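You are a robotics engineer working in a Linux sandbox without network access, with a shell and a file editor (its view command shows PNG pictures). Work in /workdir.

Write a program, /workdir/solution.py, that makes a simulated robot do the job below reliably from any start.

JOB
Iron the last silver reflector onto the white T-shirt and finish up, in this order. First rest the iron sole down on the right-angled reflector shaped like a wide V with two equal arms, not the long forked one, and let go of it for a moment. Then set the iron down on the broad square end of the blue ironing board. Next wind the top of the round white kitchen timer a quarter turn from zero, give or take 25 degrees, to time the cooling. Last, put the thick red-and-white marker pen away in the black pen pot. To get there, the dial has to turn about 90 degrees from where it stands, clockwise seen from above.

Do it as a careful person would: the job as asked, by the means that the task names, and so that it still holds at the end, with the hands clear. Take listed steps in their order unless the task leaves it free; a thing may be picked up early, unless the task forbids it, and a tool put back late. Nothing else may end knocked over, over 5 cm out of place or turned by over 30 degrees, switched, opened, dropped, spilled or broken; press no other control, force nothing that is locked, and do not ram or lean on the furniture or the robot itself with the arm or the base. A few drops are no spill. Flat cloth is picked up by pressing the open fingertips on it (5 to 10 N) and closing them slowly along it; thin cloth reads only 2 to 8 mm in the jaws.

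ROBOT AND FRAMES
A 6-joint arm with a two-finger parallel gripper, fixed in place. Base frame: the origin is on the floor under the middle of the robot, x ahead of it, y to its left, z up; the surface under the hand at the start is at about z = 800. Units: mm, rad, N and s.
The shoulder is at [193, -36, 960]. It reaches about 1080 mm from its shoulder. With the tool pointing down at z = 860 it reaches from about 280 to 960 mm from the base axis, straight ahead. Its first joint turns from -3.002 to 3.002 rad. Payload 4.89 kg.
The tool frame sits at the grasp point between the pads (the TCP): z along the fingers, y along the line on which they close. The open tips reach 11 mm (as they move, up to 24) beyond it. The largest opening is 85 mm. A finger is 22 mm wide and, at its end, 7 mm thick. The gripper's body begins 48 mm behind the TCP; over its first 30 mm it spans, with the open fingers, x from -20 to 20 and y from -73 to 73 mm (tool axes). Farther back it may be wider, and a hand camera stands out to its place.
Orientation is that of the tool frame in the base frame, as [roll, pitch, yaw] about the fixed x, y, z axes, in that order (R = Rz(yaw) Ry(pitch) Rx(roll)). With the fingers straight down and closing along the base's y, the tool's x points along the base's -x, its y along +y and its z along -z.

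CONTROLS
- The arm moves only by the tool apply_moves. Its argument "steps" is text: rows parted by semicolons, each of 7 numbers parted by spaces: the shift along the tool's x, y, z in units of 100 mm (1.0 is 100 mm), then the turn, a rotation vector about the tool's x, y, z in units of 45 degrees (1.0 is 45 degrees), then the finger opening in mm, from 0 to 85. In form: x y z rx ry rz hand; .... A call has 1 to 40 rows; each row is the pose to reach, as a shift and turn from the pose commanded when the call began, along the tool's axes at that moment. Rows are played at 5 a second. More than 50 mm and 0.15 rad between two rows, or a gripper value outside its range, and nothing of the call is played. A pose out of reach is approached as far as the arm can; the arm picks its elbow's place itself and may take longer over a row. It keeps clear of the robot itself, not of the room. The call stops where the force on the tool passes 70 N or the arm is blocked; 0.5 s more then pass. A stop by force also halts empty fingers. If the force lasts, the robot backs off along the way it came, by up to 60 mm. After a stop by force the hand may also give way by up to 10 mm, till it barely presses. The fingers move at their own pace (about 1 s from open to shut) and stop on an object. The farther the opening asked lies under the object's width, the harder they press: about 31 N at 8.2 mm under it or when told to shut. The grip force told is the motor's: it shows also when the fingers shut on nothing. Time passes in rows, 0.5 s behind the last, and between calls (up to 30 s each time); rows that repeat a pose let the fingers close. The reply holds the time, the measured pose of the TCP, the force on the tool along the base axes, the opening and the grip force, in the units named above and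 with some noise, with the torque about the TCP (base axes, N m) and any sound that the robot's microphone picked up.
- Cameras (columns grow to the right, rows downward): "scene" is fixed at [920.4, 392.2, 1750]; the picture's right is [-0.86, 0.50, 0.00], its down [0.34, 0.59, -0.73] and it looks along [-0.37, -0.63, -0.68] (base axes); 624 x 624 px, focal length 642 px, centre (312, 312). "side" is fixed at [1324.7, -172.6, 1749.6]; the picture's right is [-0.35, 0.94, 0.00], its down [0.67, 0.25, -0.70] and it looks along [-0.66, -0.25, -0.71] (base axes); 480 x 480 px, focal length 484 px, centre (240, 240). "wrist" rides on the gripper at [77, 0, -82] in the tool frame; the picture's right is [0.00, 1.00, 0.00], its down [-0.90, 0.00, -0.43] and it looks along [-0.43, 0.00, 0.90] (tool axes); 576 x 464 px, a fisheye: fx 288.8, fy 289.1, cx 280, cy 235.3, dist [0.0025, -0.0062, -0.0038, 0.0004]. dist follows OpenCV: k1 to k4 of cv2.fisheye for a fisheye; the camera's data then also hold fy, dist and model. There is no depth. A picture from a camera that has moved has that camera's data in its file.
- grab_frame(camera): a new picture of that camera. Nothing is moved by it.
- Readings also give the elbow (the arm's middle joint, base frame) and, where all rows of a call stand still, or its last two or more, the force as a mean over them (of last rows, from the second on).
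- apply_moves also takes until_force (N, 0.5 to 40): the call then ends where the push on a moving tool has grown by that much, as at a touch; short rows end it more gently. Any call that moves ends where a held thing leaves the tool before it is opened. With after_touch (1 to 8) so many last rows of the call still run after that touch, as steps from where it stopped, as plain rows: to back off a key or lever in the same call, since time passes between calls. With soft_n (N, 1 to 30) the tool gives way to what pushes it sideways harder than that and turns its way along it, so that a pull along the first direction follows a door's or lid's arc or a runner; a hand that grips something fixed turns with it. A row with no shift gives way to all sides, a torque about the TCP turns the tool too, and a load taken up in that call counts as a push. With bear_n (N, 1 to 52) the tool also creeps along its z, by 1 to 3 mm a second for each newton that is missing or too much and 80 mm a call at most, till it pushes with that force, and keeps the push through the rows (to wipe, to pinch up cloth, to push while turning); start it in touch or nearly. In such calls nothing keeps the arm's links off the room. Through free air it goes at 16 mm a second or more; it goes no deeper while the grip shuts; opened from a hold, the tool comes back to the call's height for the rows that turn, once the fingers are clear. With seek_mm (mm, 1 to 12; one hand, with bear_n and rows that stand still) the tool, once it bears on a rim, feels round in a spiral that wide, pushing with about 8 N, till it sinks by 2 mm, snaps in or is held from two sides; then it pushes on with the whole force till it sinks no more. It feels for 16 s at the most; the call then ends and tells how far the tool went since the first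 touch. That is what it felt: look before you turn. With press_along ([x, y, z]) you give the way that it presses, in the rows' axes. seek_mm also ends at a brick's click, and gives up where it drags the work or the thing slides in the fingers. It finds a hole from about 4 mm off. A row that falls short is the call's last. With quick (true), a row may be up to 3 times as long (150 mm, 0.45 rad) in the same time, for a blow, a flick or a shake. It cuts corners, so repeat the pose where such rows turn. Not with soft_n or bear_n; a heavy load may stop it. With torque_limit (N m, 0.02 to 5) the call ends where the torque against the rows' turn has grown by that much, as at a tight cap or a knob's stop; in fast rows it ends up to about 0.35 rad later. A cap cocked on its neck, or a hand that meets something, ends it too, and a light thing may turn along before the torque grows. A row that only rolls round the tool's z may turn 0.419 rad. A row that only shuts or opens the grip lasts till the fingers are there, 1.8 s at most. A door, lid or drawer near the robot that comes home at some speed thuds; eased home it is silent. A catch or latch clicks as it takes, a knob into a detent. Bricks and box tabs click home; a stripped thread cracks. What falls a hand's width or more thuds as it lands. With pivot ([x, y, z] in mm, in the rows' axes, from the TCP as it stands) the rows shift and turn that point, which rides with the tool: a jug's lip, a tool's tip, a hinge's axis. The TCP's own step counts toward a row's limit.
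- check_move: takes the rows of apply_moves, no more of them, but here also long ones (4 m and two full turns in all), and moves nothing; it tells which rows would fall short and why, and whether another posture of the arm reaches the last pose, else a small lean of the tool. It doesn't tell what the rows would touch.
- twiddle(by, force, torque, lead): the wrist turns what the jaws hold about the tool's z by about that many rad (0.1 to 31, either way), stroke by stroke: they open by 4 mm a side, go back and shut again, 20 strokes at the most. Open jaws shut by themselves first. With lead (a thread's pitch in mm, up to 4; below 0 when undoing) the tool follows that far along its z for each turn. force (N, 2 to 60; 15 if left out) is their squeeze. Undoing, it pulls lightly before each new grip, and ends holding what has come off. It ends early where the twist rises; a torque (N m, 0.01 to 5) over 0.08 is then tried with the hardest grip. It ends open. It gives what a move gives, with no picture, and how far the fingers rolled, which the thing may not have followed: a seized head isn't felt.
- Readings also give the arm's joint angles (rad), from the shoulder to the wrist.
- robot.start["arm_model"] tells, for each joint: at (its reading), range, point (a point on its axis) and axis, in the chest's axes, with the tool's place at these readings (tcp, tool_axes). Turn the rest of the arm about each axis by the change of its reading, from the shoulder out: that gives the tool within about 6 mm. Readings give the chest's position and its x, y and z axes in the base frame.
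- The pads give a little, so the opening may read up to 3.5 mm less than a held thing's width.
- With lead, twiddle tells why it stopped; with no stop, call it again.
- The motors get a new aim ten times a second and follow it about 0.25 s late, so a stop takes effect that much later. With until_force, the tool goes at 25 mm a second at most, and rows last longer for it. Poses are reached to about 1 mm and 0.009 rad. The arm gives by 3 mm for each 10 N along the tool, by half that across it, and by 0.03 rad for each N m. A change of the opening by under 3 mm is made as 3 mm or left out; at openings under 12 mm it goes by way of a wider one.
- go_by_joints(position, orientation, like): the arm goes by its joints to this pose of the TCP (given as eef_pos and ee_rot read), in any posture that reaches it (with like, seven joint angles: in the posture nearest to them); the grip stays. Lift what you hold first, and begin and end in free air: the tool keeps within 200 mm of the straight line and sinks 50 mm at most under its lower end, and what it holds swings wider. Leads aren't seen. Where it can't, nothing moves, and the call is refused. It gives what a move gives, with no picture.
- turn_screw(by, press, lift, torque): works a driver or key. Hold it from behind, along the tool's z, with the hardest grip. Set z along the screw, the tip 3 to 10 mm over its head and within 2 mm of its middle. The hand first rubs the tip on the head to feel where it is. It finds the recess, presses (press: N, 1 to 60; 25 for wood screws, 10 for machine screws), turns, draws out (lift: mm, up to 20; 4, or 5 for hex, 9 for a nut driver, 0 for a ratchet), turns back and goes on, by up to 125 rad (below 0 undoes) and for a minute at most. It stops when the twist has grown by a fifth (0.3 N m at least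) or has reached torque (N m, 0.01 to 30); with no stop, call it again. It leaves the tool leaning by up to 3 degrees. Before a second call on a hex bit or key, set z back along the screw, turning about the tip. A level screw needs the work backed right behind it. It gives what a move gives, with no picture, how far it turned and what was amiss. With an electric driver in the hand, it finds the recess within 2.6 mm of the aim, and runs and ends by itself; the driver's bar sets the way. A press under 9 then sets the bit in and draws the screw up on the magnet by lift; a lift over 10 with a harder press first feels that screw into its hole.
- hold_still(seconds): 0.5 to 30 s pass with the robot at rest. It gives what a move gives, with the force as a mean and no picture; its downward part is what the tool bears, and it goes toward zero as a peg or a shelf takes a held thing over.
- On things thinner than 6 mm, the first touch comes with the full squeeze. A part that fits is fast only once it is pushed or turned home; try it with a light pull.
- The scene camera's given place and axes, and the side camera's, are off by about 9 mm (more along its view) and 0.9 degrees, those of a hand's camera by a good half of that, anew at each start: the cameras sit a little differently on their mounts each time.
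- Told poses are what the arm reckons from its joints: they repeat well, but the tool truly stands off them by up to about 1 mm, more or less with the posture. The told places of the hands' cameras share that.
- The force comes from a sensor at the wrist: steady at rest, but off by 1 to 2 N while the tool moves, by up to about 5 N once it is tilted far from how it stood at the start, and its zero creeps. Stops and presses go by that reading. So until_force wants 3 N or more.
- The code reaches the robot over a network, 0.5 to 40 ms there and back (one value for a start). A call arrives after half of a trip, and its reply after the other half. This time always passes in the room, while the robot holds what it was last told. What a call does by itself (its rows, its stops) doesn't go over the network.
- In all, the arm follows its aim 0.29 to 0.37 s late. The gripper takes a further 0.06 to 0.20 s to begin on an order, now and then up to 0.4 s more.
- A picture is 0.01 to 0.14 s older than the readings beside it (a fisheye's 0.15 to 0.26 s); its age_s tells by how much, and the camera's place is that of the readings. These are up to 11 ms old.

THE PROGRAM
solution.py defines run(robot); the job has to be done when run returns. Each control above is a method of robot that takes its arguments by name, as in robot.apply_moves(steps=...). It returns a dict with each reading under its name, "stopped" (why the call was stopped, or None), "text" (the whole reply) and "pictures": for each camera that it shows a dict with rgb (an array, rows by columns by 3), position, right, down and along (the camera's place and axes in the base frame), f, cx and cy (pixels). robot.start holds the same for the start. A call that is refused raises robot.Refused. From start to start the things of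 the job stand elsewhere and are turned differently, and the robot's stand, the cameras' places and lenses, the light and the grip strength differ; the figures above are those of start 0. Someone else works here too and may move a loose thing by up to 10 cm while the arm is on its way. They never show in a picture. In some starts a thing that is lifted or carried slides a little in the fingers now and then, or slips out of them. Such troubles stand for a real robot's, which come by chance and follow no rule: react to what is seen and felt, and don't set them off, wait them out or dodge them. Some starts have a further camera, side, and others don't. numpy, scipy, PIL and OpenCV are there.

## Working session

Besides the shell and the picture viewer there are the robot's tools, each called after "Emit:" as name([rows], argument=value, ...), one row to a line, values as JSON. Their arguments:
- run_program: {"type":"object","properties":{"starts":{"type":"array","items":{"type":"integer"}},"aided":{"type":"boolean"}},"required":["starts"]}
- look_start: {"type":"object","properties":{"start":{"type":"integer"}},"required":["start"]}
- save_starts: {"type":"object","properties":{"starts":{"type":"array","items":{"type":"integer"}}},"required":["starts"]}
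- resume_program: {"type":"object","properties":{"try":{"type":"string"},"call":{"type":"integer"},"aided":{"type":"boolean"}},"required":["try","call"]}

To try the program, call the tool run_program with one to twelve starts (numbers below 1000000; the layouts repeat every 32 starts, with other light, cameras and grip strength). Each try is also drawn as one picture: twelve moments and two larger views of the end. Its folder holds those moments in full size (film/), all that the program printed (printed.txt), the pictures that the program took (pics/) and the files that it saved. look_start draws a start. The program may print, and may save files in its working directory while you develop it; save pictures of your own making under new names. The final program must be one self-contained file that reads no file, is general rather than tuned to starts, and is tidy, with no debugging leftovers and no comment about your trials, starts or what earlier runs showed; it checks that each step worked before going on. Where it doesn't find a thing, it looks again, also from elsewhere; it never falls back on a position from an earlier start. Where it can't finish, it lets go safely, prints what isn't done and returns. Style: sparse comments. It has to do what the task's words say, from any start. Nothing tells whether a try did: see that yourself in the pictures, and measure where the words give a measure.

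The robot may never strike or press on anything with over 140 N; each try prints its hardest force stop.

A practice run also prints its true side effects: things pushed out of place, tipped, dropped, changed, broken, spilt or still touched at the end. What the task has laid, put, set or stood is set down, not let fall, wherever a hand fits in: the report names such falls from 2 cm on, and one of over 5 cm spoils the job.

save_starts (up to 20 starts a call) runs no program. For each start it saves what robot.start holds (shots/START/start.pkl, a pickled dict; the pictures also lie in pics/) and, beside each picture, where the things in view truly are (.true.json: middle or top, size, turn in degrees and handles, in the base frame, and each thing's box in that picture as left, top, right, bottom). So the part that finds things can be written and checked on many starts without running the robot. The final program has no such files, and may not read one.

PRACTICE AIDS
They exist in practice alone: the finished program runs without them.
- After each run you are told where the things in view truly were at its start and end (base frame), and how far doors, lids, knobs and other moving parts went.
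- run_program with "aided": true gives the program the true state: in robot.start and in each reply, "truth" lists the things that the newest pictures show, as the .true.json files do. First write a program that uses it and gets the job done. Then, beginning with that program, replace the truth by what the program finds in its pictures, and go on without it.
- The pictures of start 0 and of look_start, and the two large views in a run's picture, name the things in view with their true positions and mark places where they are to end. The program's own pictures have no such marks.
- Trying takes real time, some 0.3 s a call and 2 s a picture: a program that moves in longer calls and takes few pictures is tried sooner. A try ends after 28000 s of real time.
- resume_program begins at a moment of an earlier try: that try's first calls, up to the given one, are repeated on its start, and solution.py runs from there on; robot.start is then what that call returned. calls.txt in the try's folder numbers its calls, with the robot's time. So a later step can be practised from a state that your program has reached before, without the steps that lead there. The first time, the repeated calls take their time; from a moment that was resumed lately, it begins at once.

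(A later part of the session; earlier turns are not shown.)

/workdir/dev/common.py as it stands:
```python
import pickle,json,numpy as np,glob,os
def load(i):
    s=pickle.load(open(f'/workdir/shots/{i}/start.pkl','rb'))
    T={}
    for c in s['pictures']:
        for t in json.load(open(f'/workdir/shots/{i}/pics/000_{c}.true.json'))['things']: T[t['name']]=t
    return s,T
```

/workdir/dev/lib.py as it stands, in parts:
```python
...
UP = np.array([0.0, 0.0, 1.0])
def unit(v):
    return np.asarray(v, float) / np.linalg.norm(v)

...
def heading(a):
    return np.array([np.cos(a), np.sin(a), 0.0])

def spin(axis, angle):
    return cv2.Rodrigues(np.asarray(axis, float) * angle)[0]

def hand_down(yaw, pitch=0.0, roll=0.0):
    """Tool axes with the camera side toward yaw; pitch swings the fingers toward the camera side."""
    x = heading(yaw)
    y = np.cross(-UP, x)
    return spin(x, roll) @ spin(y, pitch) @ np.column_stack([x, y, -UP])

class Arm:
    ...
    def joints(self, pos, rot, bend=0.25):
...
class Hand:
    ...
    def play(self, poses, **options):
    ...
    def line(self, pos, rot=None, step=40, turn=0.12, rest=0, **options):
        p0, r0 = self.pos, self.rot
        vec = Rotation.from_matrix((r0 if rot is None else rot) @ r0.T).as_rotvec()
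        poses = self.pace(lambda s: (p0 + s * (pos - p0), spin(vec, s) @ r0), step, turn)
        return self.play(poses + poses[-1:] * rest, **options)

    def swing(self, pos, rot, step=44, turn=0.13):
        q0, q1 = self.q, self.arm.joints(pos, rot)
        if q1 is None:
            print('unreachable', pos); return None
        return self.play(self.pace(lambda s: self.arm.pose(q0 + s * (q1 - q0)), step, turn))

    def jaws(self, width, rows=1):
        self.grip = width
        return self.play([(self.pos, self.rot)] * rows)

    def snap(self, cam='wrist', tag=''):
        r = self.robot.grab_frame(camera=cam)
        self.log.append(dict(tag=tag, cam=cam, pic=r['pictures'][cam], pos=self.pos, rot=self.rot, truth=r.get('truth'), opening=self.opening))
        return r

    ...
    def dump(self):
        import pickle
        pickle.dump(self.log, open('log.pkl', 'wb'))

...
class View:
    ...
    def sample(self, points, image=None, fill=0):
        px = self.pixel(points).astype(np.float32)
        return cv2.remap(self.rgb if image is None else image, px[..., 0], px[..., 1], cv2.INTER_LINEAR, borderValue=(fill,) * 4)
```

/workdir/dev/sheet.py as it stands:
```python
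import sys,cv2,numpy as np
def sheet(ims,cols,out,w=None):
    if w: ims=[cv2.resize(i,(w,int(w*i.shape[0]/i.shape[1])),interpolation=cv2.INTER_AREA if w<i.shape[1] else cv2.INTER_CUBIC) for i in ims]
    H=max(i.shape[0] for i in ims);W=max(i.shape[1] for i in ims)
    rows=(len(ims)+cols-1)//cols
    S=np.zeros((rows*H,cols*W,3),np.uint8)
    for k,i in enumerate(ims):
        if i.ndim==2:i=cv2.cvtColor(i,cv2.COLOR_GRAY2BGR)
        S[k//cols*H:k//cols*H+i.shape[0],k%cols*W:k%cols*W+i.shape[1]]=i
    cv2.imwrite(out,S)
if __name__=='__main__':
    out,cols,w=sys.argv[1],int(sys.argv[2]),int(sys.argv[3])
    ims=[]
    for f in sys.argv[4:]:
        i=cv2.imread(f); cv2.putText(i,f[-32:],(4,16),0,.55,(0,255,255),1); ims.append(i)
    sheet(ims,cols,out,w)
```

Emit:
run_program(starts=[18,5], aided=true)

```text
start 18: the program ran to its end; ended at 54 s after 33 calls; force stops 0; side effects: none; picture: runs/007_start18/film.png
truly, at the start (base frame, mm): iron middle [997.0, -339.0, 872.0], turned 61.0 degrees; chevron reflector middle [520.0, -633.0, 803.0], its own corners [[528.0, -587.0, 804.0], [475.0, -641.0, 805.0], [546.0, -659.0, 802.0], [546.0, -659.0, 802.0]], 100% lying open; ironing board square end top [389.0, -841.0, 800.0], turned -135.0 degrees; dial middle [491.0, -81.0, 848.0], turned to 0.0 degrees (shut 0.0, open 355.0); laundry marker middle [600.0, -102.0, 809.0], turned 34.0 degrees; pen pot middle [28.0, -573.0, 849.0], turned 169.0 degrees
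truly, at the end (base frame, mm): iron middle [997.0, -339.0, 872.0], turned 61.0 degrees; chevron reflector middle [520.0, -633.0, 803.0], its own corners [[528.0, -587.0, 804.0], [475.0, -641.0, 805.0], [546.0, -659.0, 802.0], [546.0, -659.0, 802.0]], 100% lying open; ironing board square end top [389.0, -841.0, 800.0], turned -135.0 degrees; dial middle [491.0, -81.0, 848.0], turned to 78.8 degrees (shut 0.0, open 355.0); laundry marker middle [600.0, -102.0, 809.0], turned 34.0 degrees; pen pot middle [28.0, -573.0, 849.0], turned 169.0 degrees; kitchen timer middle [491.0, -81.0, 817.0], turned 144.0 degrees; reflector strip middle [834.0, -42.0, 800.0], its own corners [[879.0, 13.0, 800.0], [773.0, -79.0, 800.0], [790.0, -98.0, 800.0], [896.0, -6.0, 800.0]], 100% lying open
truly, parts that move: dial turns from 0 (shut) to 355 (open) degrees: 0 at the start, 0 to 81.1 on the way, 78.8 at the end
above t 18.8 [490.2, -81.3, 938.2] [-3.14, -0.007, -2.728] F [-0.7, -0.2, 0.8] T [0.02, -0.11, 0.0] open 85.2 0.0 None {}
     [{'centre': [491.0, -81.0, 848.0], 'now': 0.0}, {'centre': [491.0, -81.0, 817.0], 'yaw': 153.0, 'tilt': 0}]
at t 20.9 [491.6, -80.9, 858.1] [-3.138, 0.002, -2.726] F [-0.4, -0.5, 0.7] T [0.07, -0.07, 0.02] open 85.2 0.0 None {}
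closed t 22.6 [491.5, -80.9, 858.3] [-3.138, 0.002, -2.726] F [-0.1, -0.9, 1.0] T [0.07, -0.04, 0.01] open 61.9 20.7 None {'mean force': [-0.24, -0.47, 1.08]}
     [{'centre': [491.0, -80.0, 848.0], 'now': 0.0}, {'centre': [491.0, -80.0, 817.0], 'yaw': 153.0, 'tilt': 0}]
bear t 24.4 [491.6, -81.0, 858.3] [-3.14, 0.004, -2.728] F [-2.5, 1.4, 11.1] T [-0.14, -0.02, -0.03] open 61.9 21.0 None {'mean force': [-2.35, 1.13, 9.75]}
     [{'centre': [491.0, -80.0, 848.0], 'now': -0.0}, {'centre': [491.0, -80.0, 817.0], 'yaw': 153.0, 'tilt': 0}]
turn t 27.3 [492.1, -81.4, 858.3] [-3.141, 0.0, 3.033] F [0.8, 2.3, 10.6] T [-0.21, -0.01, 0.02] open 61.9 21.0 None {'mean force': [0.74, 2.01, 10.57]}
     [{'centre': [492.0, -81.0, 848.0], 'now': 26.8}, {'centre': [492.0, -81.0, 817.0], 'yaw': 150.0, 'tilt': 0}]
turn t 30.2 [491.8, -81.5, 858.1] [-3.14, 0.003, 2.508] F [-0.1, -0.9, 10.5] T [-0.25, -0.03, 0.05] open 61.9 20.7 None {'mean force': [0.55, -0.82, 10.04]}
     [{'centre': [492.0, -81.0, 848.0], 'now': 53.7}, {'centre': [492.0, -81.0, 817.0], 'yaw': 147.0, 'tilt': 0}]
turn t 33.1 [491.7, -81.5, 857.9] [3.141, -0.002, 1.988] F [1.3, -1.2, 8.4] T [-0.15, 0.08, 0.05] open 61.9 20.7 None {'mean force': [0.86, -1.05, 9.66]}
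     [{'centre': [491.0, -81.0, 848.0], 'now': 81.1}, {'centre': [491.0, -81.0, 817.0], 'yaw': 144.0, 'tilt': 0}]
open t 35.1 [491.6, -81.4, 857.9] [3.141, -0.002, 1.988] F [-0.1, -0.3, -0.3] T [0.06, -0.03, 0.0] open 85.2 0.1 None {'mean force': [-0.28, -0.17, 0.0]}
     [{'centre': [491.0, -81.0, 848.0], 'now': 80.7}, {'centre': [491.0, -81.0, 817.0], 'yaw': 144.0, 'tilt': 0}]
up t 36.6 [491.5, -81.2, 954.1] [-3.138, -0.007, 1.988] F [-0.4, -0.4, -0.2] T [0.05, -0.06, 0.0] open 85.2 0.1 None {}
     [{'centre': [491.0, -81.0, 848.0], 'now': 80.5}, {'centre': [491.0, -81.0, 817.0], 'yaw': 144.0, 'tilt': 0}]

start 5: the program ran to its end; ended at 53 s after 33 calls; force stops 0; side effects: none; picture: runs/007_start5/film.png
truly, at the start (base frame, mm): iron middle [867.0, 411.0, 872.0], turned -161.0 degrees; chevron reflector middle [765.0, -80.0, 803.0], its own corners [[739.0, -42.0, 804.0], [739.0, -118.0, 805.0], [801.0, -80.0, 802.0], [801.0, -80.0, 802.0]], 100% lying open; ironing board square end top [820.0, -320.0, 800.0], turned -90.0 degrees; dial middle [490.0, -72.0, 848.0], turned to 0.0 degrees (shut 0.0, open 355.0); laundry marker middle [335.0, 396.0, 809.0], turned -112.0 degrees; pen pot middle [427.0, -237.0, 849.0], turned -9.0 degrees
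truly, at the end (base frame, mm): iron middle [867.0, 411.0, 872.0], turned -161.0 degrees; chevron reflector middle [765.0, -80.0, 803.0], its own corners [[739.0, -42.0, 804.0], [739.0, -118.0, 805.0], [801.0, -80.0, 802.0], [801.0, -80.0, 802.0]], 100% lying open; ironing board square end top [820.0, -320.0, 800.0], turned -90.0 degrees; dial middle [490.0, -73.0, 848.0], turned to 73.2 degrees (shut 0.0, open 355.0); laundry marker middle [335.0, 396.0, 809.0], turned -112.0 degrees; pen pot middle [427.0, -237.0, 849.0], turned -9.0 degrees; kitchen timer middle [490.0, -73.0, 817.0], turned -17.0 degrees; drop-shaped reflector middle [779.0, 109.0, 802.0], its own corners [[773.0, 125.0, 802.0], [757.0, 89.0, 802.0], [793.0, 100.0, 802.0], [800.0, 131.0, 802.0]], 100% lying open; wavy reflector middle [806.0, 90.0, 802.0], its own corners [[812.0, 136.0, 802.0], [795.0, 35.0, 802.0], [800.0, 37.0, 802.0], [836.0, 114.0, 802.0]], 100% lying open; forked reflector middle [864.0, 48.0, 802.0], its own corners [[822.0, 65.0, 802.0], [822.0, 65.0, 802.0], [902.0, 4.0, 802.0], [856.0, 108.0, 802.0]], 100% lying open; t-shirt middle [843.0, 69.0, 779.0], its own corners [[631.0, 368.0, 803.0], [642.0, -227.0, 803.0], [1015.0, -155.0, 597.0], [1015.0, 292.0, 597.0]], 72% lying open
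truly, parts that move: dial turns from 0 (shut) to 355 (open) degrees: 0 at the start, 0 to 75.4 on the way, 73.2 at the end
above t 18.5 [489.8, -71.8, 937.4] [3.136, -0.003, -2.704] F [-0.1, 0.0, 0.2] T [0.0, -0.01, 0.0] open 85.2 0.1 None {}
     [{'centre': [490.0, -72.0, 848.0], 'now': 0.0}, {'centre': [490.0, -72.0, 817.0], 'yaw': -3.0, 'tilt': 0}]
at t 20.6 [489.9, -72.1, 857.9] [3.142, 0.002, -2.71] F [-0.4, -0.2, 0.0] T [0.02, -0.03, 0.02] open 85.2 0.1 None {}
closed t 22.2 [489.9, -72.1, 858.0] [-3.14, 0.002, -2.71] F [-0.4, -0.1, 0.0] T [-0.02, -0.07, 0.01] open 61.2 20.7 None {'mean force': [-0.52, -0.02, 0.17]}
     [{'centre': [490.0, -72.0, 848.0], 'now': 0.0}, {'centre': [490.0, -72.0, 817.0], 'yaw': -3.0, 'tilt': 0}]
bear t 23.9 [490.1, -72.1, 857.9] [3.142, 0.003, -2.712] F [-3.5, 1.8, 12.1] T [-0.24, -0.08, 0.02] open 61.2 20.4 None {'mean force': [-2.66, 1.13, 10.75]}
     [{'centre': [490.0, -72.0, 848.0], 'now': 0.0}, {'centre': [490.0, -72.0, 817.0], 'yaw': -3.0, 'tilt': 0}]
turn t 26.7 [490.5, -72.1, 857.9] [-3.14, 0.005, 3.054] F [0.8, -1.9, 8.4] T [0.17, 0.06, 0.02] open 61.2 20.6 None {'mean force': [0.35, -0.7, 9.73]}
     [{'centre': [491.0, -72.0, 848.0], 'now': 26.3}, {'centre': [491.0, -72.0, 817.0], 'yaw': -7.0, 'tilt': 0}]
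turn t 29.6 [491.0, -72.4, 857.6] [-3.138, -0.004, 2.532] F [0.3, 0.4, 9.4] T [0.2, -0.06, 0.01] open 61.2 20.4 None {'mean force': [-0.62, 0.37, 9.55]}
     [{'centre': [491.0, -73.0, 848.0], 'now': 50.2}, {'centre': [491.0, -73.0, 817.0], 'yaw': -13.0, 'tilt': 0}]
turn t 32.4 [490.4, -73.1, 857.2] [-3.138, 0.009, 2.007] F [1.8, -0.9, 8.8] T [0.02, 0.21, 0.04] open 61.2 20.6 None {'mean force': [0.4, -0.73, 9.54]}
     [{'centre': [490.0, -73.0, 848.0], 'now': 75.4}, {'centre': [490.0, -73.0, 817.0], 'yaw': -17.0, 'tilt': 0}]
open t 34.3 [490.3, -73.1, 857.2] [-3.136, 0.009, 2.007] F [0.1, -0.5, -0.3] T [0.07, 0.0, 0.01] open 85.2 0.1 None {'mean force': [0.05, -0.41, -0.14]}
     [{'centre': [490.0, -73.0, 848.0], 'now': 75.0}, {'centre': [490.0, -73.0, 817.0], 'yaw': -17.0, 'tilt': 0}]
up t 35.8 [489.9, -73.1, 952.7] [-3.138, -0.003, 2.007] F [-0.2, -0.2, -0.1] T [0.02, -0.04, 0.01] open 85.2 0.0 None {}
     [{'centre': [490.0, -73.0, 848.0], 'now': 74.9}, {'centre': [490.0, -73.0, 817.0], 'yaw': -17.0, 'tilt': 0}]
```

```bash
cd /workdir; python3 dev/sheet.py pics/a.png 4 480 $(ls runs/007_start18/pics/*wrist.png | sed -n '2p;6p;10p;13,17p') $(ls runs/007_start5/pics/*wrist.png | sed -n '2p;6p;10p;13,17p')
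```

```text
(no output)
```

View /workdir/pics/a.png

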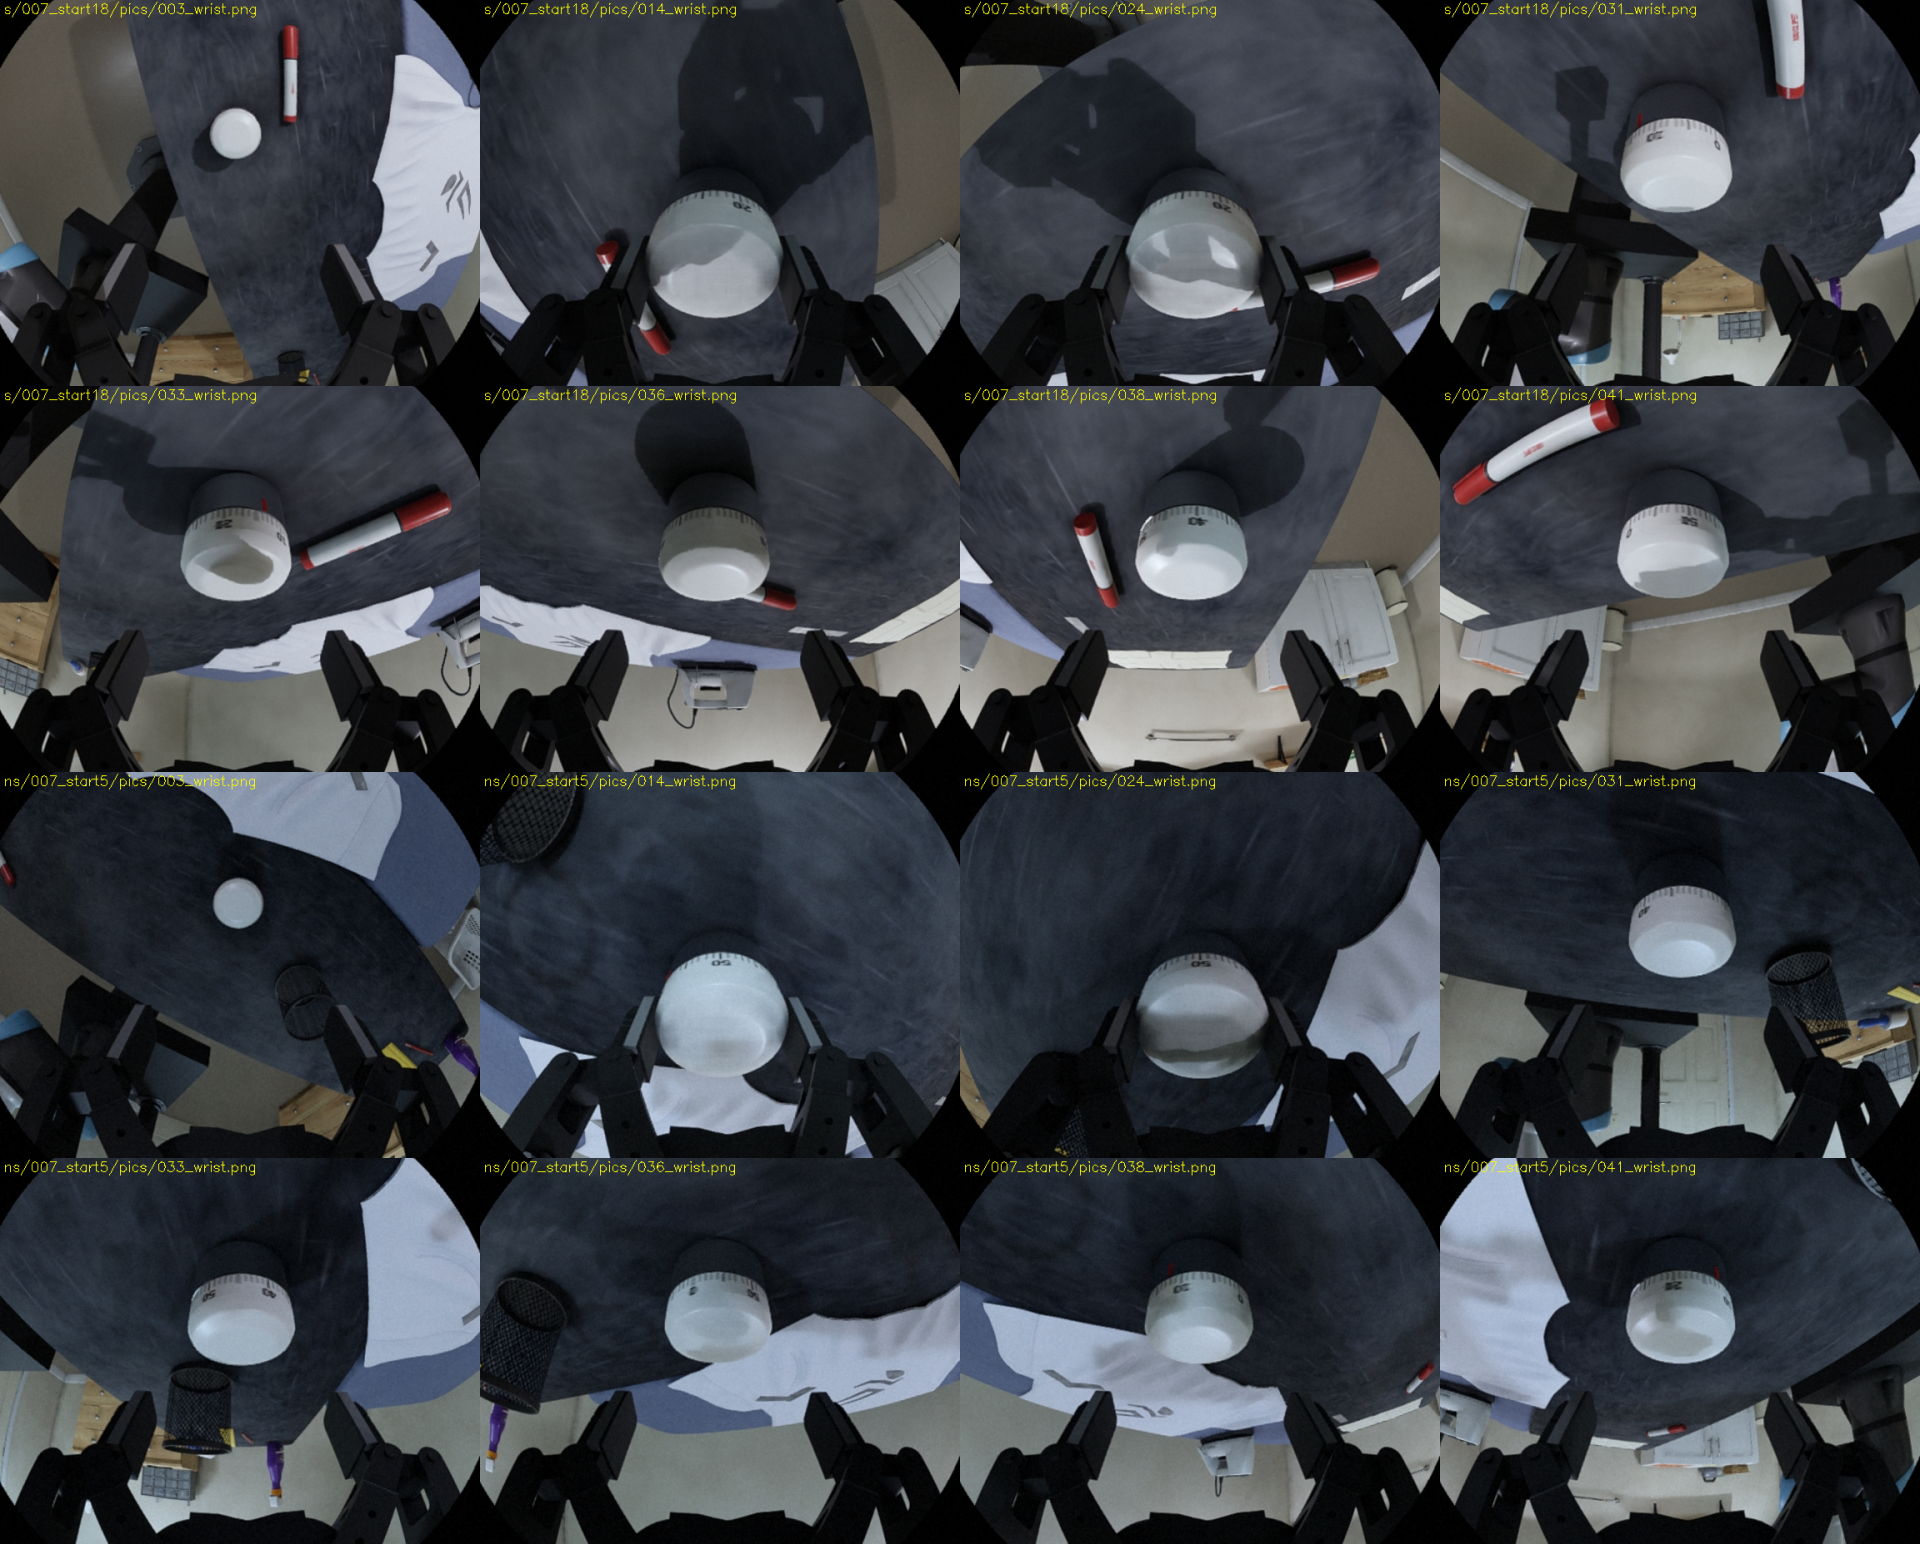

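```bash
cd /workdir; cat > dev/e5.py <<'E'
def show(h,tag,*names,cam='wrist'):
    T={t['name']: t for t in h.snap(cam, tag)['truth']}
    print(tag,h.reply['t'],h.pos,h.force,h.opening,h.reply['gripper_force'],T['dial']['now'],T['kitchen timer']['yaw'],T['kitchen timer']['centre'],h.reply['stopped'])
def run(robot):
    h = Hand(robot)
    T = {t['name']: t for t in robot.start['truth']}
    d=np.array(T['dial']['centre']); az=np.arctan2(d[1],d[0]-60); d[2]=857
    R=hand_down(az+np.pi+0.6)
    h.swing(d+UP*80,R); show(h,'above')
    for n,tn,off in ((18,.08,0),(18,.14,0),(18,.03,0),(26,.14,0),(18,.14,4),(34,.14,0)):
        h.line(d+R[:,0]*off,R,step=15)
        h.jaws(45,2)
        h.play([(h.pos,R)]*5,bear_n=n); show(h,f'bear {n} {tn} {off}')
        h.line(h.pos,spin(UP,-np.radians(55))@R,turn=tn,bear_n=n); show(h,'   turn')
        h.jaws(85,2)
E
cat dev/lib.py dev/e5.py > solution.py
```

```text
(no output)
```

Emit:
run_program(starts=[5], aided=true)

```text
start 5: the program ran to its end; ended at 73 s after 44 calls; force stops 0; side effects: none; picture: runs/008_start5/film.png
truly, at the start (base frame, mm): iron middle [867.0, 411.0, 872.0], turned -161.0 degrees; chevron reflector middle [765.0, -80.0, 803.0], its own corners [[739.0, -42.0, 804.0], [739.0, -118.0, 805.0], [801.0, -80.0, 802.0], [801.0, -80.0, 802.0]], 100% lying open; ironing board square end top [820.0, -320.0, 800.0], turned -90.0 degrees; dial middle [490.0, -72.0, 848.0], turned to 0.0 degrees (shut 0.0, open 355.0); laundry marker middle [335.0, 396.0, 809.0], turned -112.0 degrees; pen pot middle [427.0, -237.0, 849.0], turned -9.0 degrees
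truly, at the end (base frame, mm): iron middle [867.0, 411.0, 872.0], turned -161.0 degrees; chevron reflector middle [765.0, -80.0, 803.0], its own corners [[739.0, -42.0, 804.0], [739.0, -118.0, 805.0], [801.0, -80.0, 802.0], [801.0, -80.0, 802.0]], 100% lying open; ironing board square end top [820.0, -320.0, 800.0], turned -90.0 degrees; dial middle [490.0, -72.0, 848.0], turned to 53.1 degrees (shut 0.0, open 355.0); laundry marker middle [335.0, 396.0, 809.0], turned -112.0 degrees; pen pot middle [427.0, -237.0, 849.0], turned -9.0 degrees; kitchen timer middle [490.0, -72.0, 817.0], turned 88.0 degrees; drop-shaped reflector middle [779.0, 109.0, 802.0], its own corners [[773.0, 125.0, 802.0], [757.0, 89.0, 802.0], [793.0, 100.0, 802.0], [800.0, 131.0, 802.0]], 100% lying open; wavy reflector middle [806.0, 90.0, 802.0], its own corners [[812.0, 136.0, 802.0], [795.0, 35.0, 802.0], [800.0, 37.0, 802.0], [836.0, 114.0, 802.0]], 100% lying open; forked reflector middle [864.0, 48.0, 802.0], its own corners [[822.0, 65.0, 802.0], [822.0, 65.0, 802.0], [902.0, 4.0, 802.0], [856.0, 108.0, 802.0]], 100% lying open; t-shirt middle [843.0, 69.0, 779.0], its own corners [[631.0, 368.0, 803.0], [642.0, -227.0, 803.0], [1015.0, -155.0, 597.0], [1015.0, 292.0, 597.0]], 72% lying open
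truly, parts that move: dial turns from 0 (shut) to 355 (open) degrees: 0 at the start, 0 to 54.7 on the way, 53.1 at the end
above 2.9 [490.  -71.9 936.7] [ 0.1 -0.3 -0.2] 85.2 0.1 0.0 -3.0 [490.0, -72.0, 817.0] None
bear 18 0.08 0 8.2 [490.3 -72.4 856.3] [-5.   2.6 17.1] 61.2 20.6 0.0 -3.0 [490.0, -72.0, 817.0] None
   turn 11.9 [490.3 -72.2 856. ] [-4.4  1.5 18.8] 61.2 20.5 54.7 -3.0 [490.0, -72.0, 817.0] None
bear 18 0.14 0 19.6 [490.  -71.8 851.1] [-5.5  2.5 22.4] 61.2 20.9 54.0 -3.0 [490.0, -72.0, 817.0] None
   turn 22.1 [490.9 -72.1 850.8] [-1.6  0.4 18.8] 61.2 20.9 54.0 -58.0 [491.0, -73.0, 817.0] None
bear 18 0.03 0 30.5 [488.6 -72.  846.2] [-3.1  1.3 16.3] 61.2 21.0 52.9 -57.0 [491.0, -71.0, 817.0] None
   turn 39.2 [490.  -72.1 830.5] [-1.2  0.6 15.1] 61.2 21.1 52.6 -109.0 [491.0, -73.0, 817.0] None
bear 26 0.14 0 47.1 [489.3 -71.9 843.8] [-2.7  1.6 15.9] 61.2 20.1 53.2 -109.0 [491.0, -71.0, 817.0] None
   turn 49.6 [490.  -72.4 825.9] [-0.1 -0.7 14.6] 61.2 20.6 52.8 -164.0 [491.0, -74.0, 817.0] None
bear 18 0.14 4 58.2 [485.9 -73.3 850.9] [-3.6  0.8 17.8] 61.2 20.5 52.4 -164.0 [490.0, -71.0, 817.0] None
   turn 60.6 [486.2 -73.7 850.7] [-1.   1.  17.1] 61.2 20.1 53.0 142.0 [491.0, -76.0, 817.0] None
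bear 34 0.14 0 68.6 [488.9 -71.9 850.6] [-7.2  3.3 34. ] 61.2 20.8 52.6 141.0 [489.0, -72.0, 817.0] None
   turn 71.1 [490.  -71.6 822.9] [-0.1  0.5 14.5] 61.2 20.9 53.4 88.0 [490.0, -72.0, 817.0] None
```

```bash
cd /workdir; cat > dev/ortho_all.py <<'E'
import sys; sys.path.insert(0,'dev')
from common import *; from lib import *; from sheet import sheet
def grid(im,x0,y0,S,step):
    im=np.ascontiguousarray(im[...,::-1].clip(0,255).astype(np.uint8))
    for a in range(-1500,1500,step):
        x=int((a-x0)*S); cv2.line(im,(x,0),(x,im.shape[0]),(0,130,0),1); cv2.putText(im,str(a),(x+2,12),0,.4,(0,255,255))
        y=int((y0-a)*S); cv2.line(im,(0,y),(im.shape[1],y),(0,130,0),1); cv2.putText(im,str(a),(2,y-2),0,.4,(0,255,255))
    return im
D=[load(i) for i in range(40)]
def stack(fr,x0,x1,y0,y1,S,cams,z=0):
    X,Y=np.meshgrid(np.arange(x0,x1,1/S),np.arange(y1,y0,-1/S)); A=[]
    for s,T in D:
        c,yaw=fr(T)
        for cam in cams:
            A.append(View(s['pictures'][cam]).sample(np.dstack([X,Y,X*0+z])@spin(UP,np.radians(yaw)).T+c,fill=np.nan).astype(np.float16))
    return np.nan_to_num(np.nanmedian(np.array(A),0)).astype(np.float32)
e=lambda T:(T['ironing board square end']['top'],T['ironing board square end']['yaw'])
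a=grid(cv2.resize(stack(e,-1400,600,-750,300,.33,['scene','wrist'])*1.3,(2000,1050)),-1401,301,1,100)
b=grid(cv2.resize(stack(lambda T:(T['chevron reflector']['centre'],e(T)[1]),-60,60,-60,60,2,['scene','side','wrist'])*1.3,(600,600)),-60,60,5,20)
c=grid(cv2.resize(stack(lambda T:(T['laundry marker']['centre'],T['laundry marker']['yaw']),-90,90,-40,40,2,['scene','wrist'])*1.3,(900,400)),-90,40,5,20)
out=np.zeros((1650,2000,3),np.uint8); out[:1050]=a; out[1050:,:600]=b; out[1050:1450,620:1520]=c
cv2.imwrite('pics/a.png',out)
E
python3 dev/ortho_all.py 2>&1 | tail -3
```

```text
(no output)
```

View /workdir/pics/a.png

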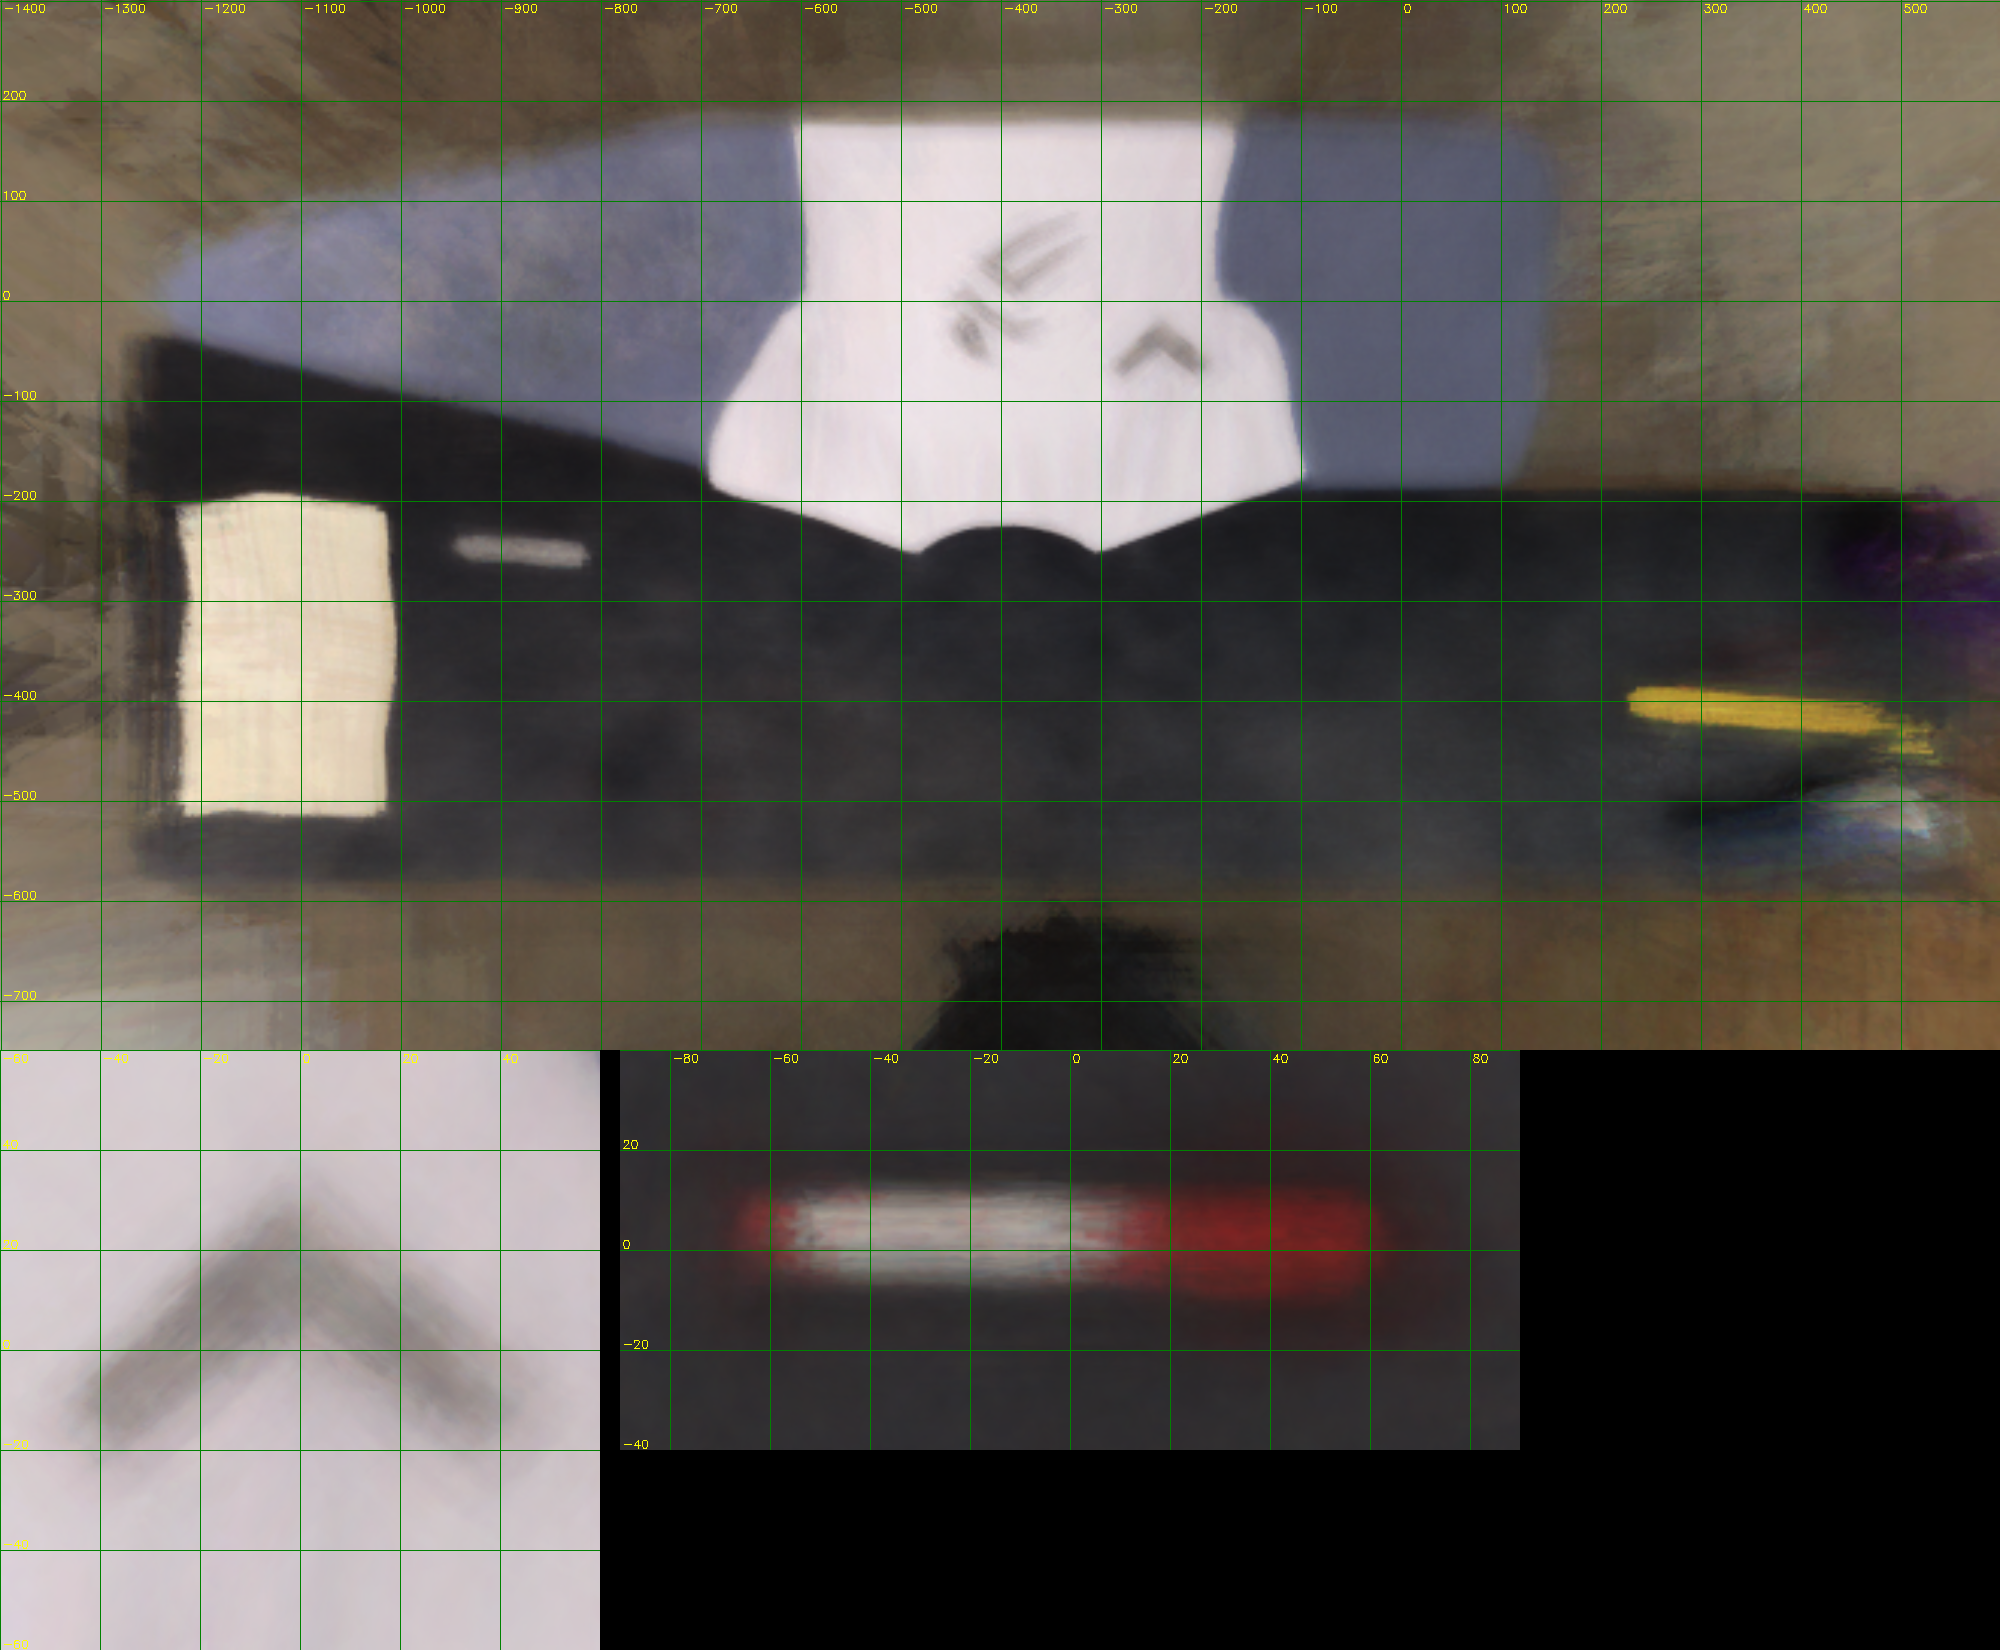

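```bash
cd /workdir; df -h . | tail -1; cat > dev/e6.py <<'E'
CAM=np.array([77.,0,-82]); SIGHT=unit([-0.3,0,0.95])
def viewpoint(h,target,dist,floor,yaw=None):
    best=(1e9,None,None)
    for y in ([yaw] if yaw is not None else np.radians(np.arange(0,360,20))):
        for p in np.arange(-0.3,1.01,0.15):
            for r in (-0.4,-0.2,0,0.2,0.4):
                R=hand_down(y,p,r); d=R@SIGHT; pos=target-dist*d-R@CAM
                c=np.arccos(-d[2])**2*3+0.3*r*r+0.2*p*p
                if c>best[0] or pos[2]<floor: continue
                q=h.arm.joints(pos,R)
                if q is None or q[2]>2.5: continue
                c+=0.1*np.abs(q-h.q).max()
                if c<best[0]: best=(c,pos,R)
    return best[1:]
def run(robot):
    h = Hand(robot)
    T = {t['name']: t for t in robot.start['truth']}
    def snap(tag):
        r=h.snap(tag=tag); T.update({t['name']: t for t in r['truth']})
        l=h.log[-1]; l['T']=dict(T); l['pic']=dict(l['pic']); l['pic']['rgb']=cv2.imencode('.png',l['pic']['rgb'])[1]
    def look(target,dist,floor,tag,yaw=None):
        p,R=viewpoint(h,np.array(target,float),dist,floor,yaw)
        if p is None: print('none',tag); return
        r=h.swing(p,R)
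        if r['stopped'] or np.linalg.norm(h.pos-p)>5: print(tag,r['stopped'],p,h.pos)
        snap(tag)
    e=T['ironing board square end']; by=np.radians(e['yaw']); B=lambda x,y: np.array(e['top'])+spin(UP,by)@[x,y,0]
    for (x,y,d,tw) in ((0,-380,400,-0.7),(-200,-120,380,0.7),(-450,-380,420,-0.6),(-750,-300,420,0.7)):
        t=B(x,y); look(t,d,1020,'survey',np.arctan2(t[1],t[0]-60)+np.pi+tw)
    look(np.array(T['iron']['centre'])+[0,0,53],270,1040,'iron')
    look(np.array(T['iron']['centre'])+[0,0,53],235,1020,'iron')
    look(T['chevron reflector']['centre'],330,1020,'chevron')
    if 'laundry marker' in T: look(T['laundry marker']['centre'],260,950,'marker')
    if 'dial' in T:
        look(T['dial']['centre'],220,940,'timer')
        d=np.array(T['dial']['centre']); az=np.arctan2(d[1],d[0]-60)
        for a in (-2.1,0,2.1)[::1 if h.q[5]>0 else -1]:
            y=az+np.pi-.3+a; p=d+heading(y)*35; p[2]=932
            q=h.arm.joints(p,hand_down(y,-0.45))
            if q is not None and q[2]<2.65:
                h.swing(p,hand_down(y,-0.45)); snap('side')
            else: print('no side',a)
    if 'pen pot' in T: look(T['pen pot']['centre'],240,960,'pot')
    h.dump()
E
cat dev/lib.py dev/e6.py > solution.py
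```

```text
/dev/vda        252G  1.7G   80G   3% /
```

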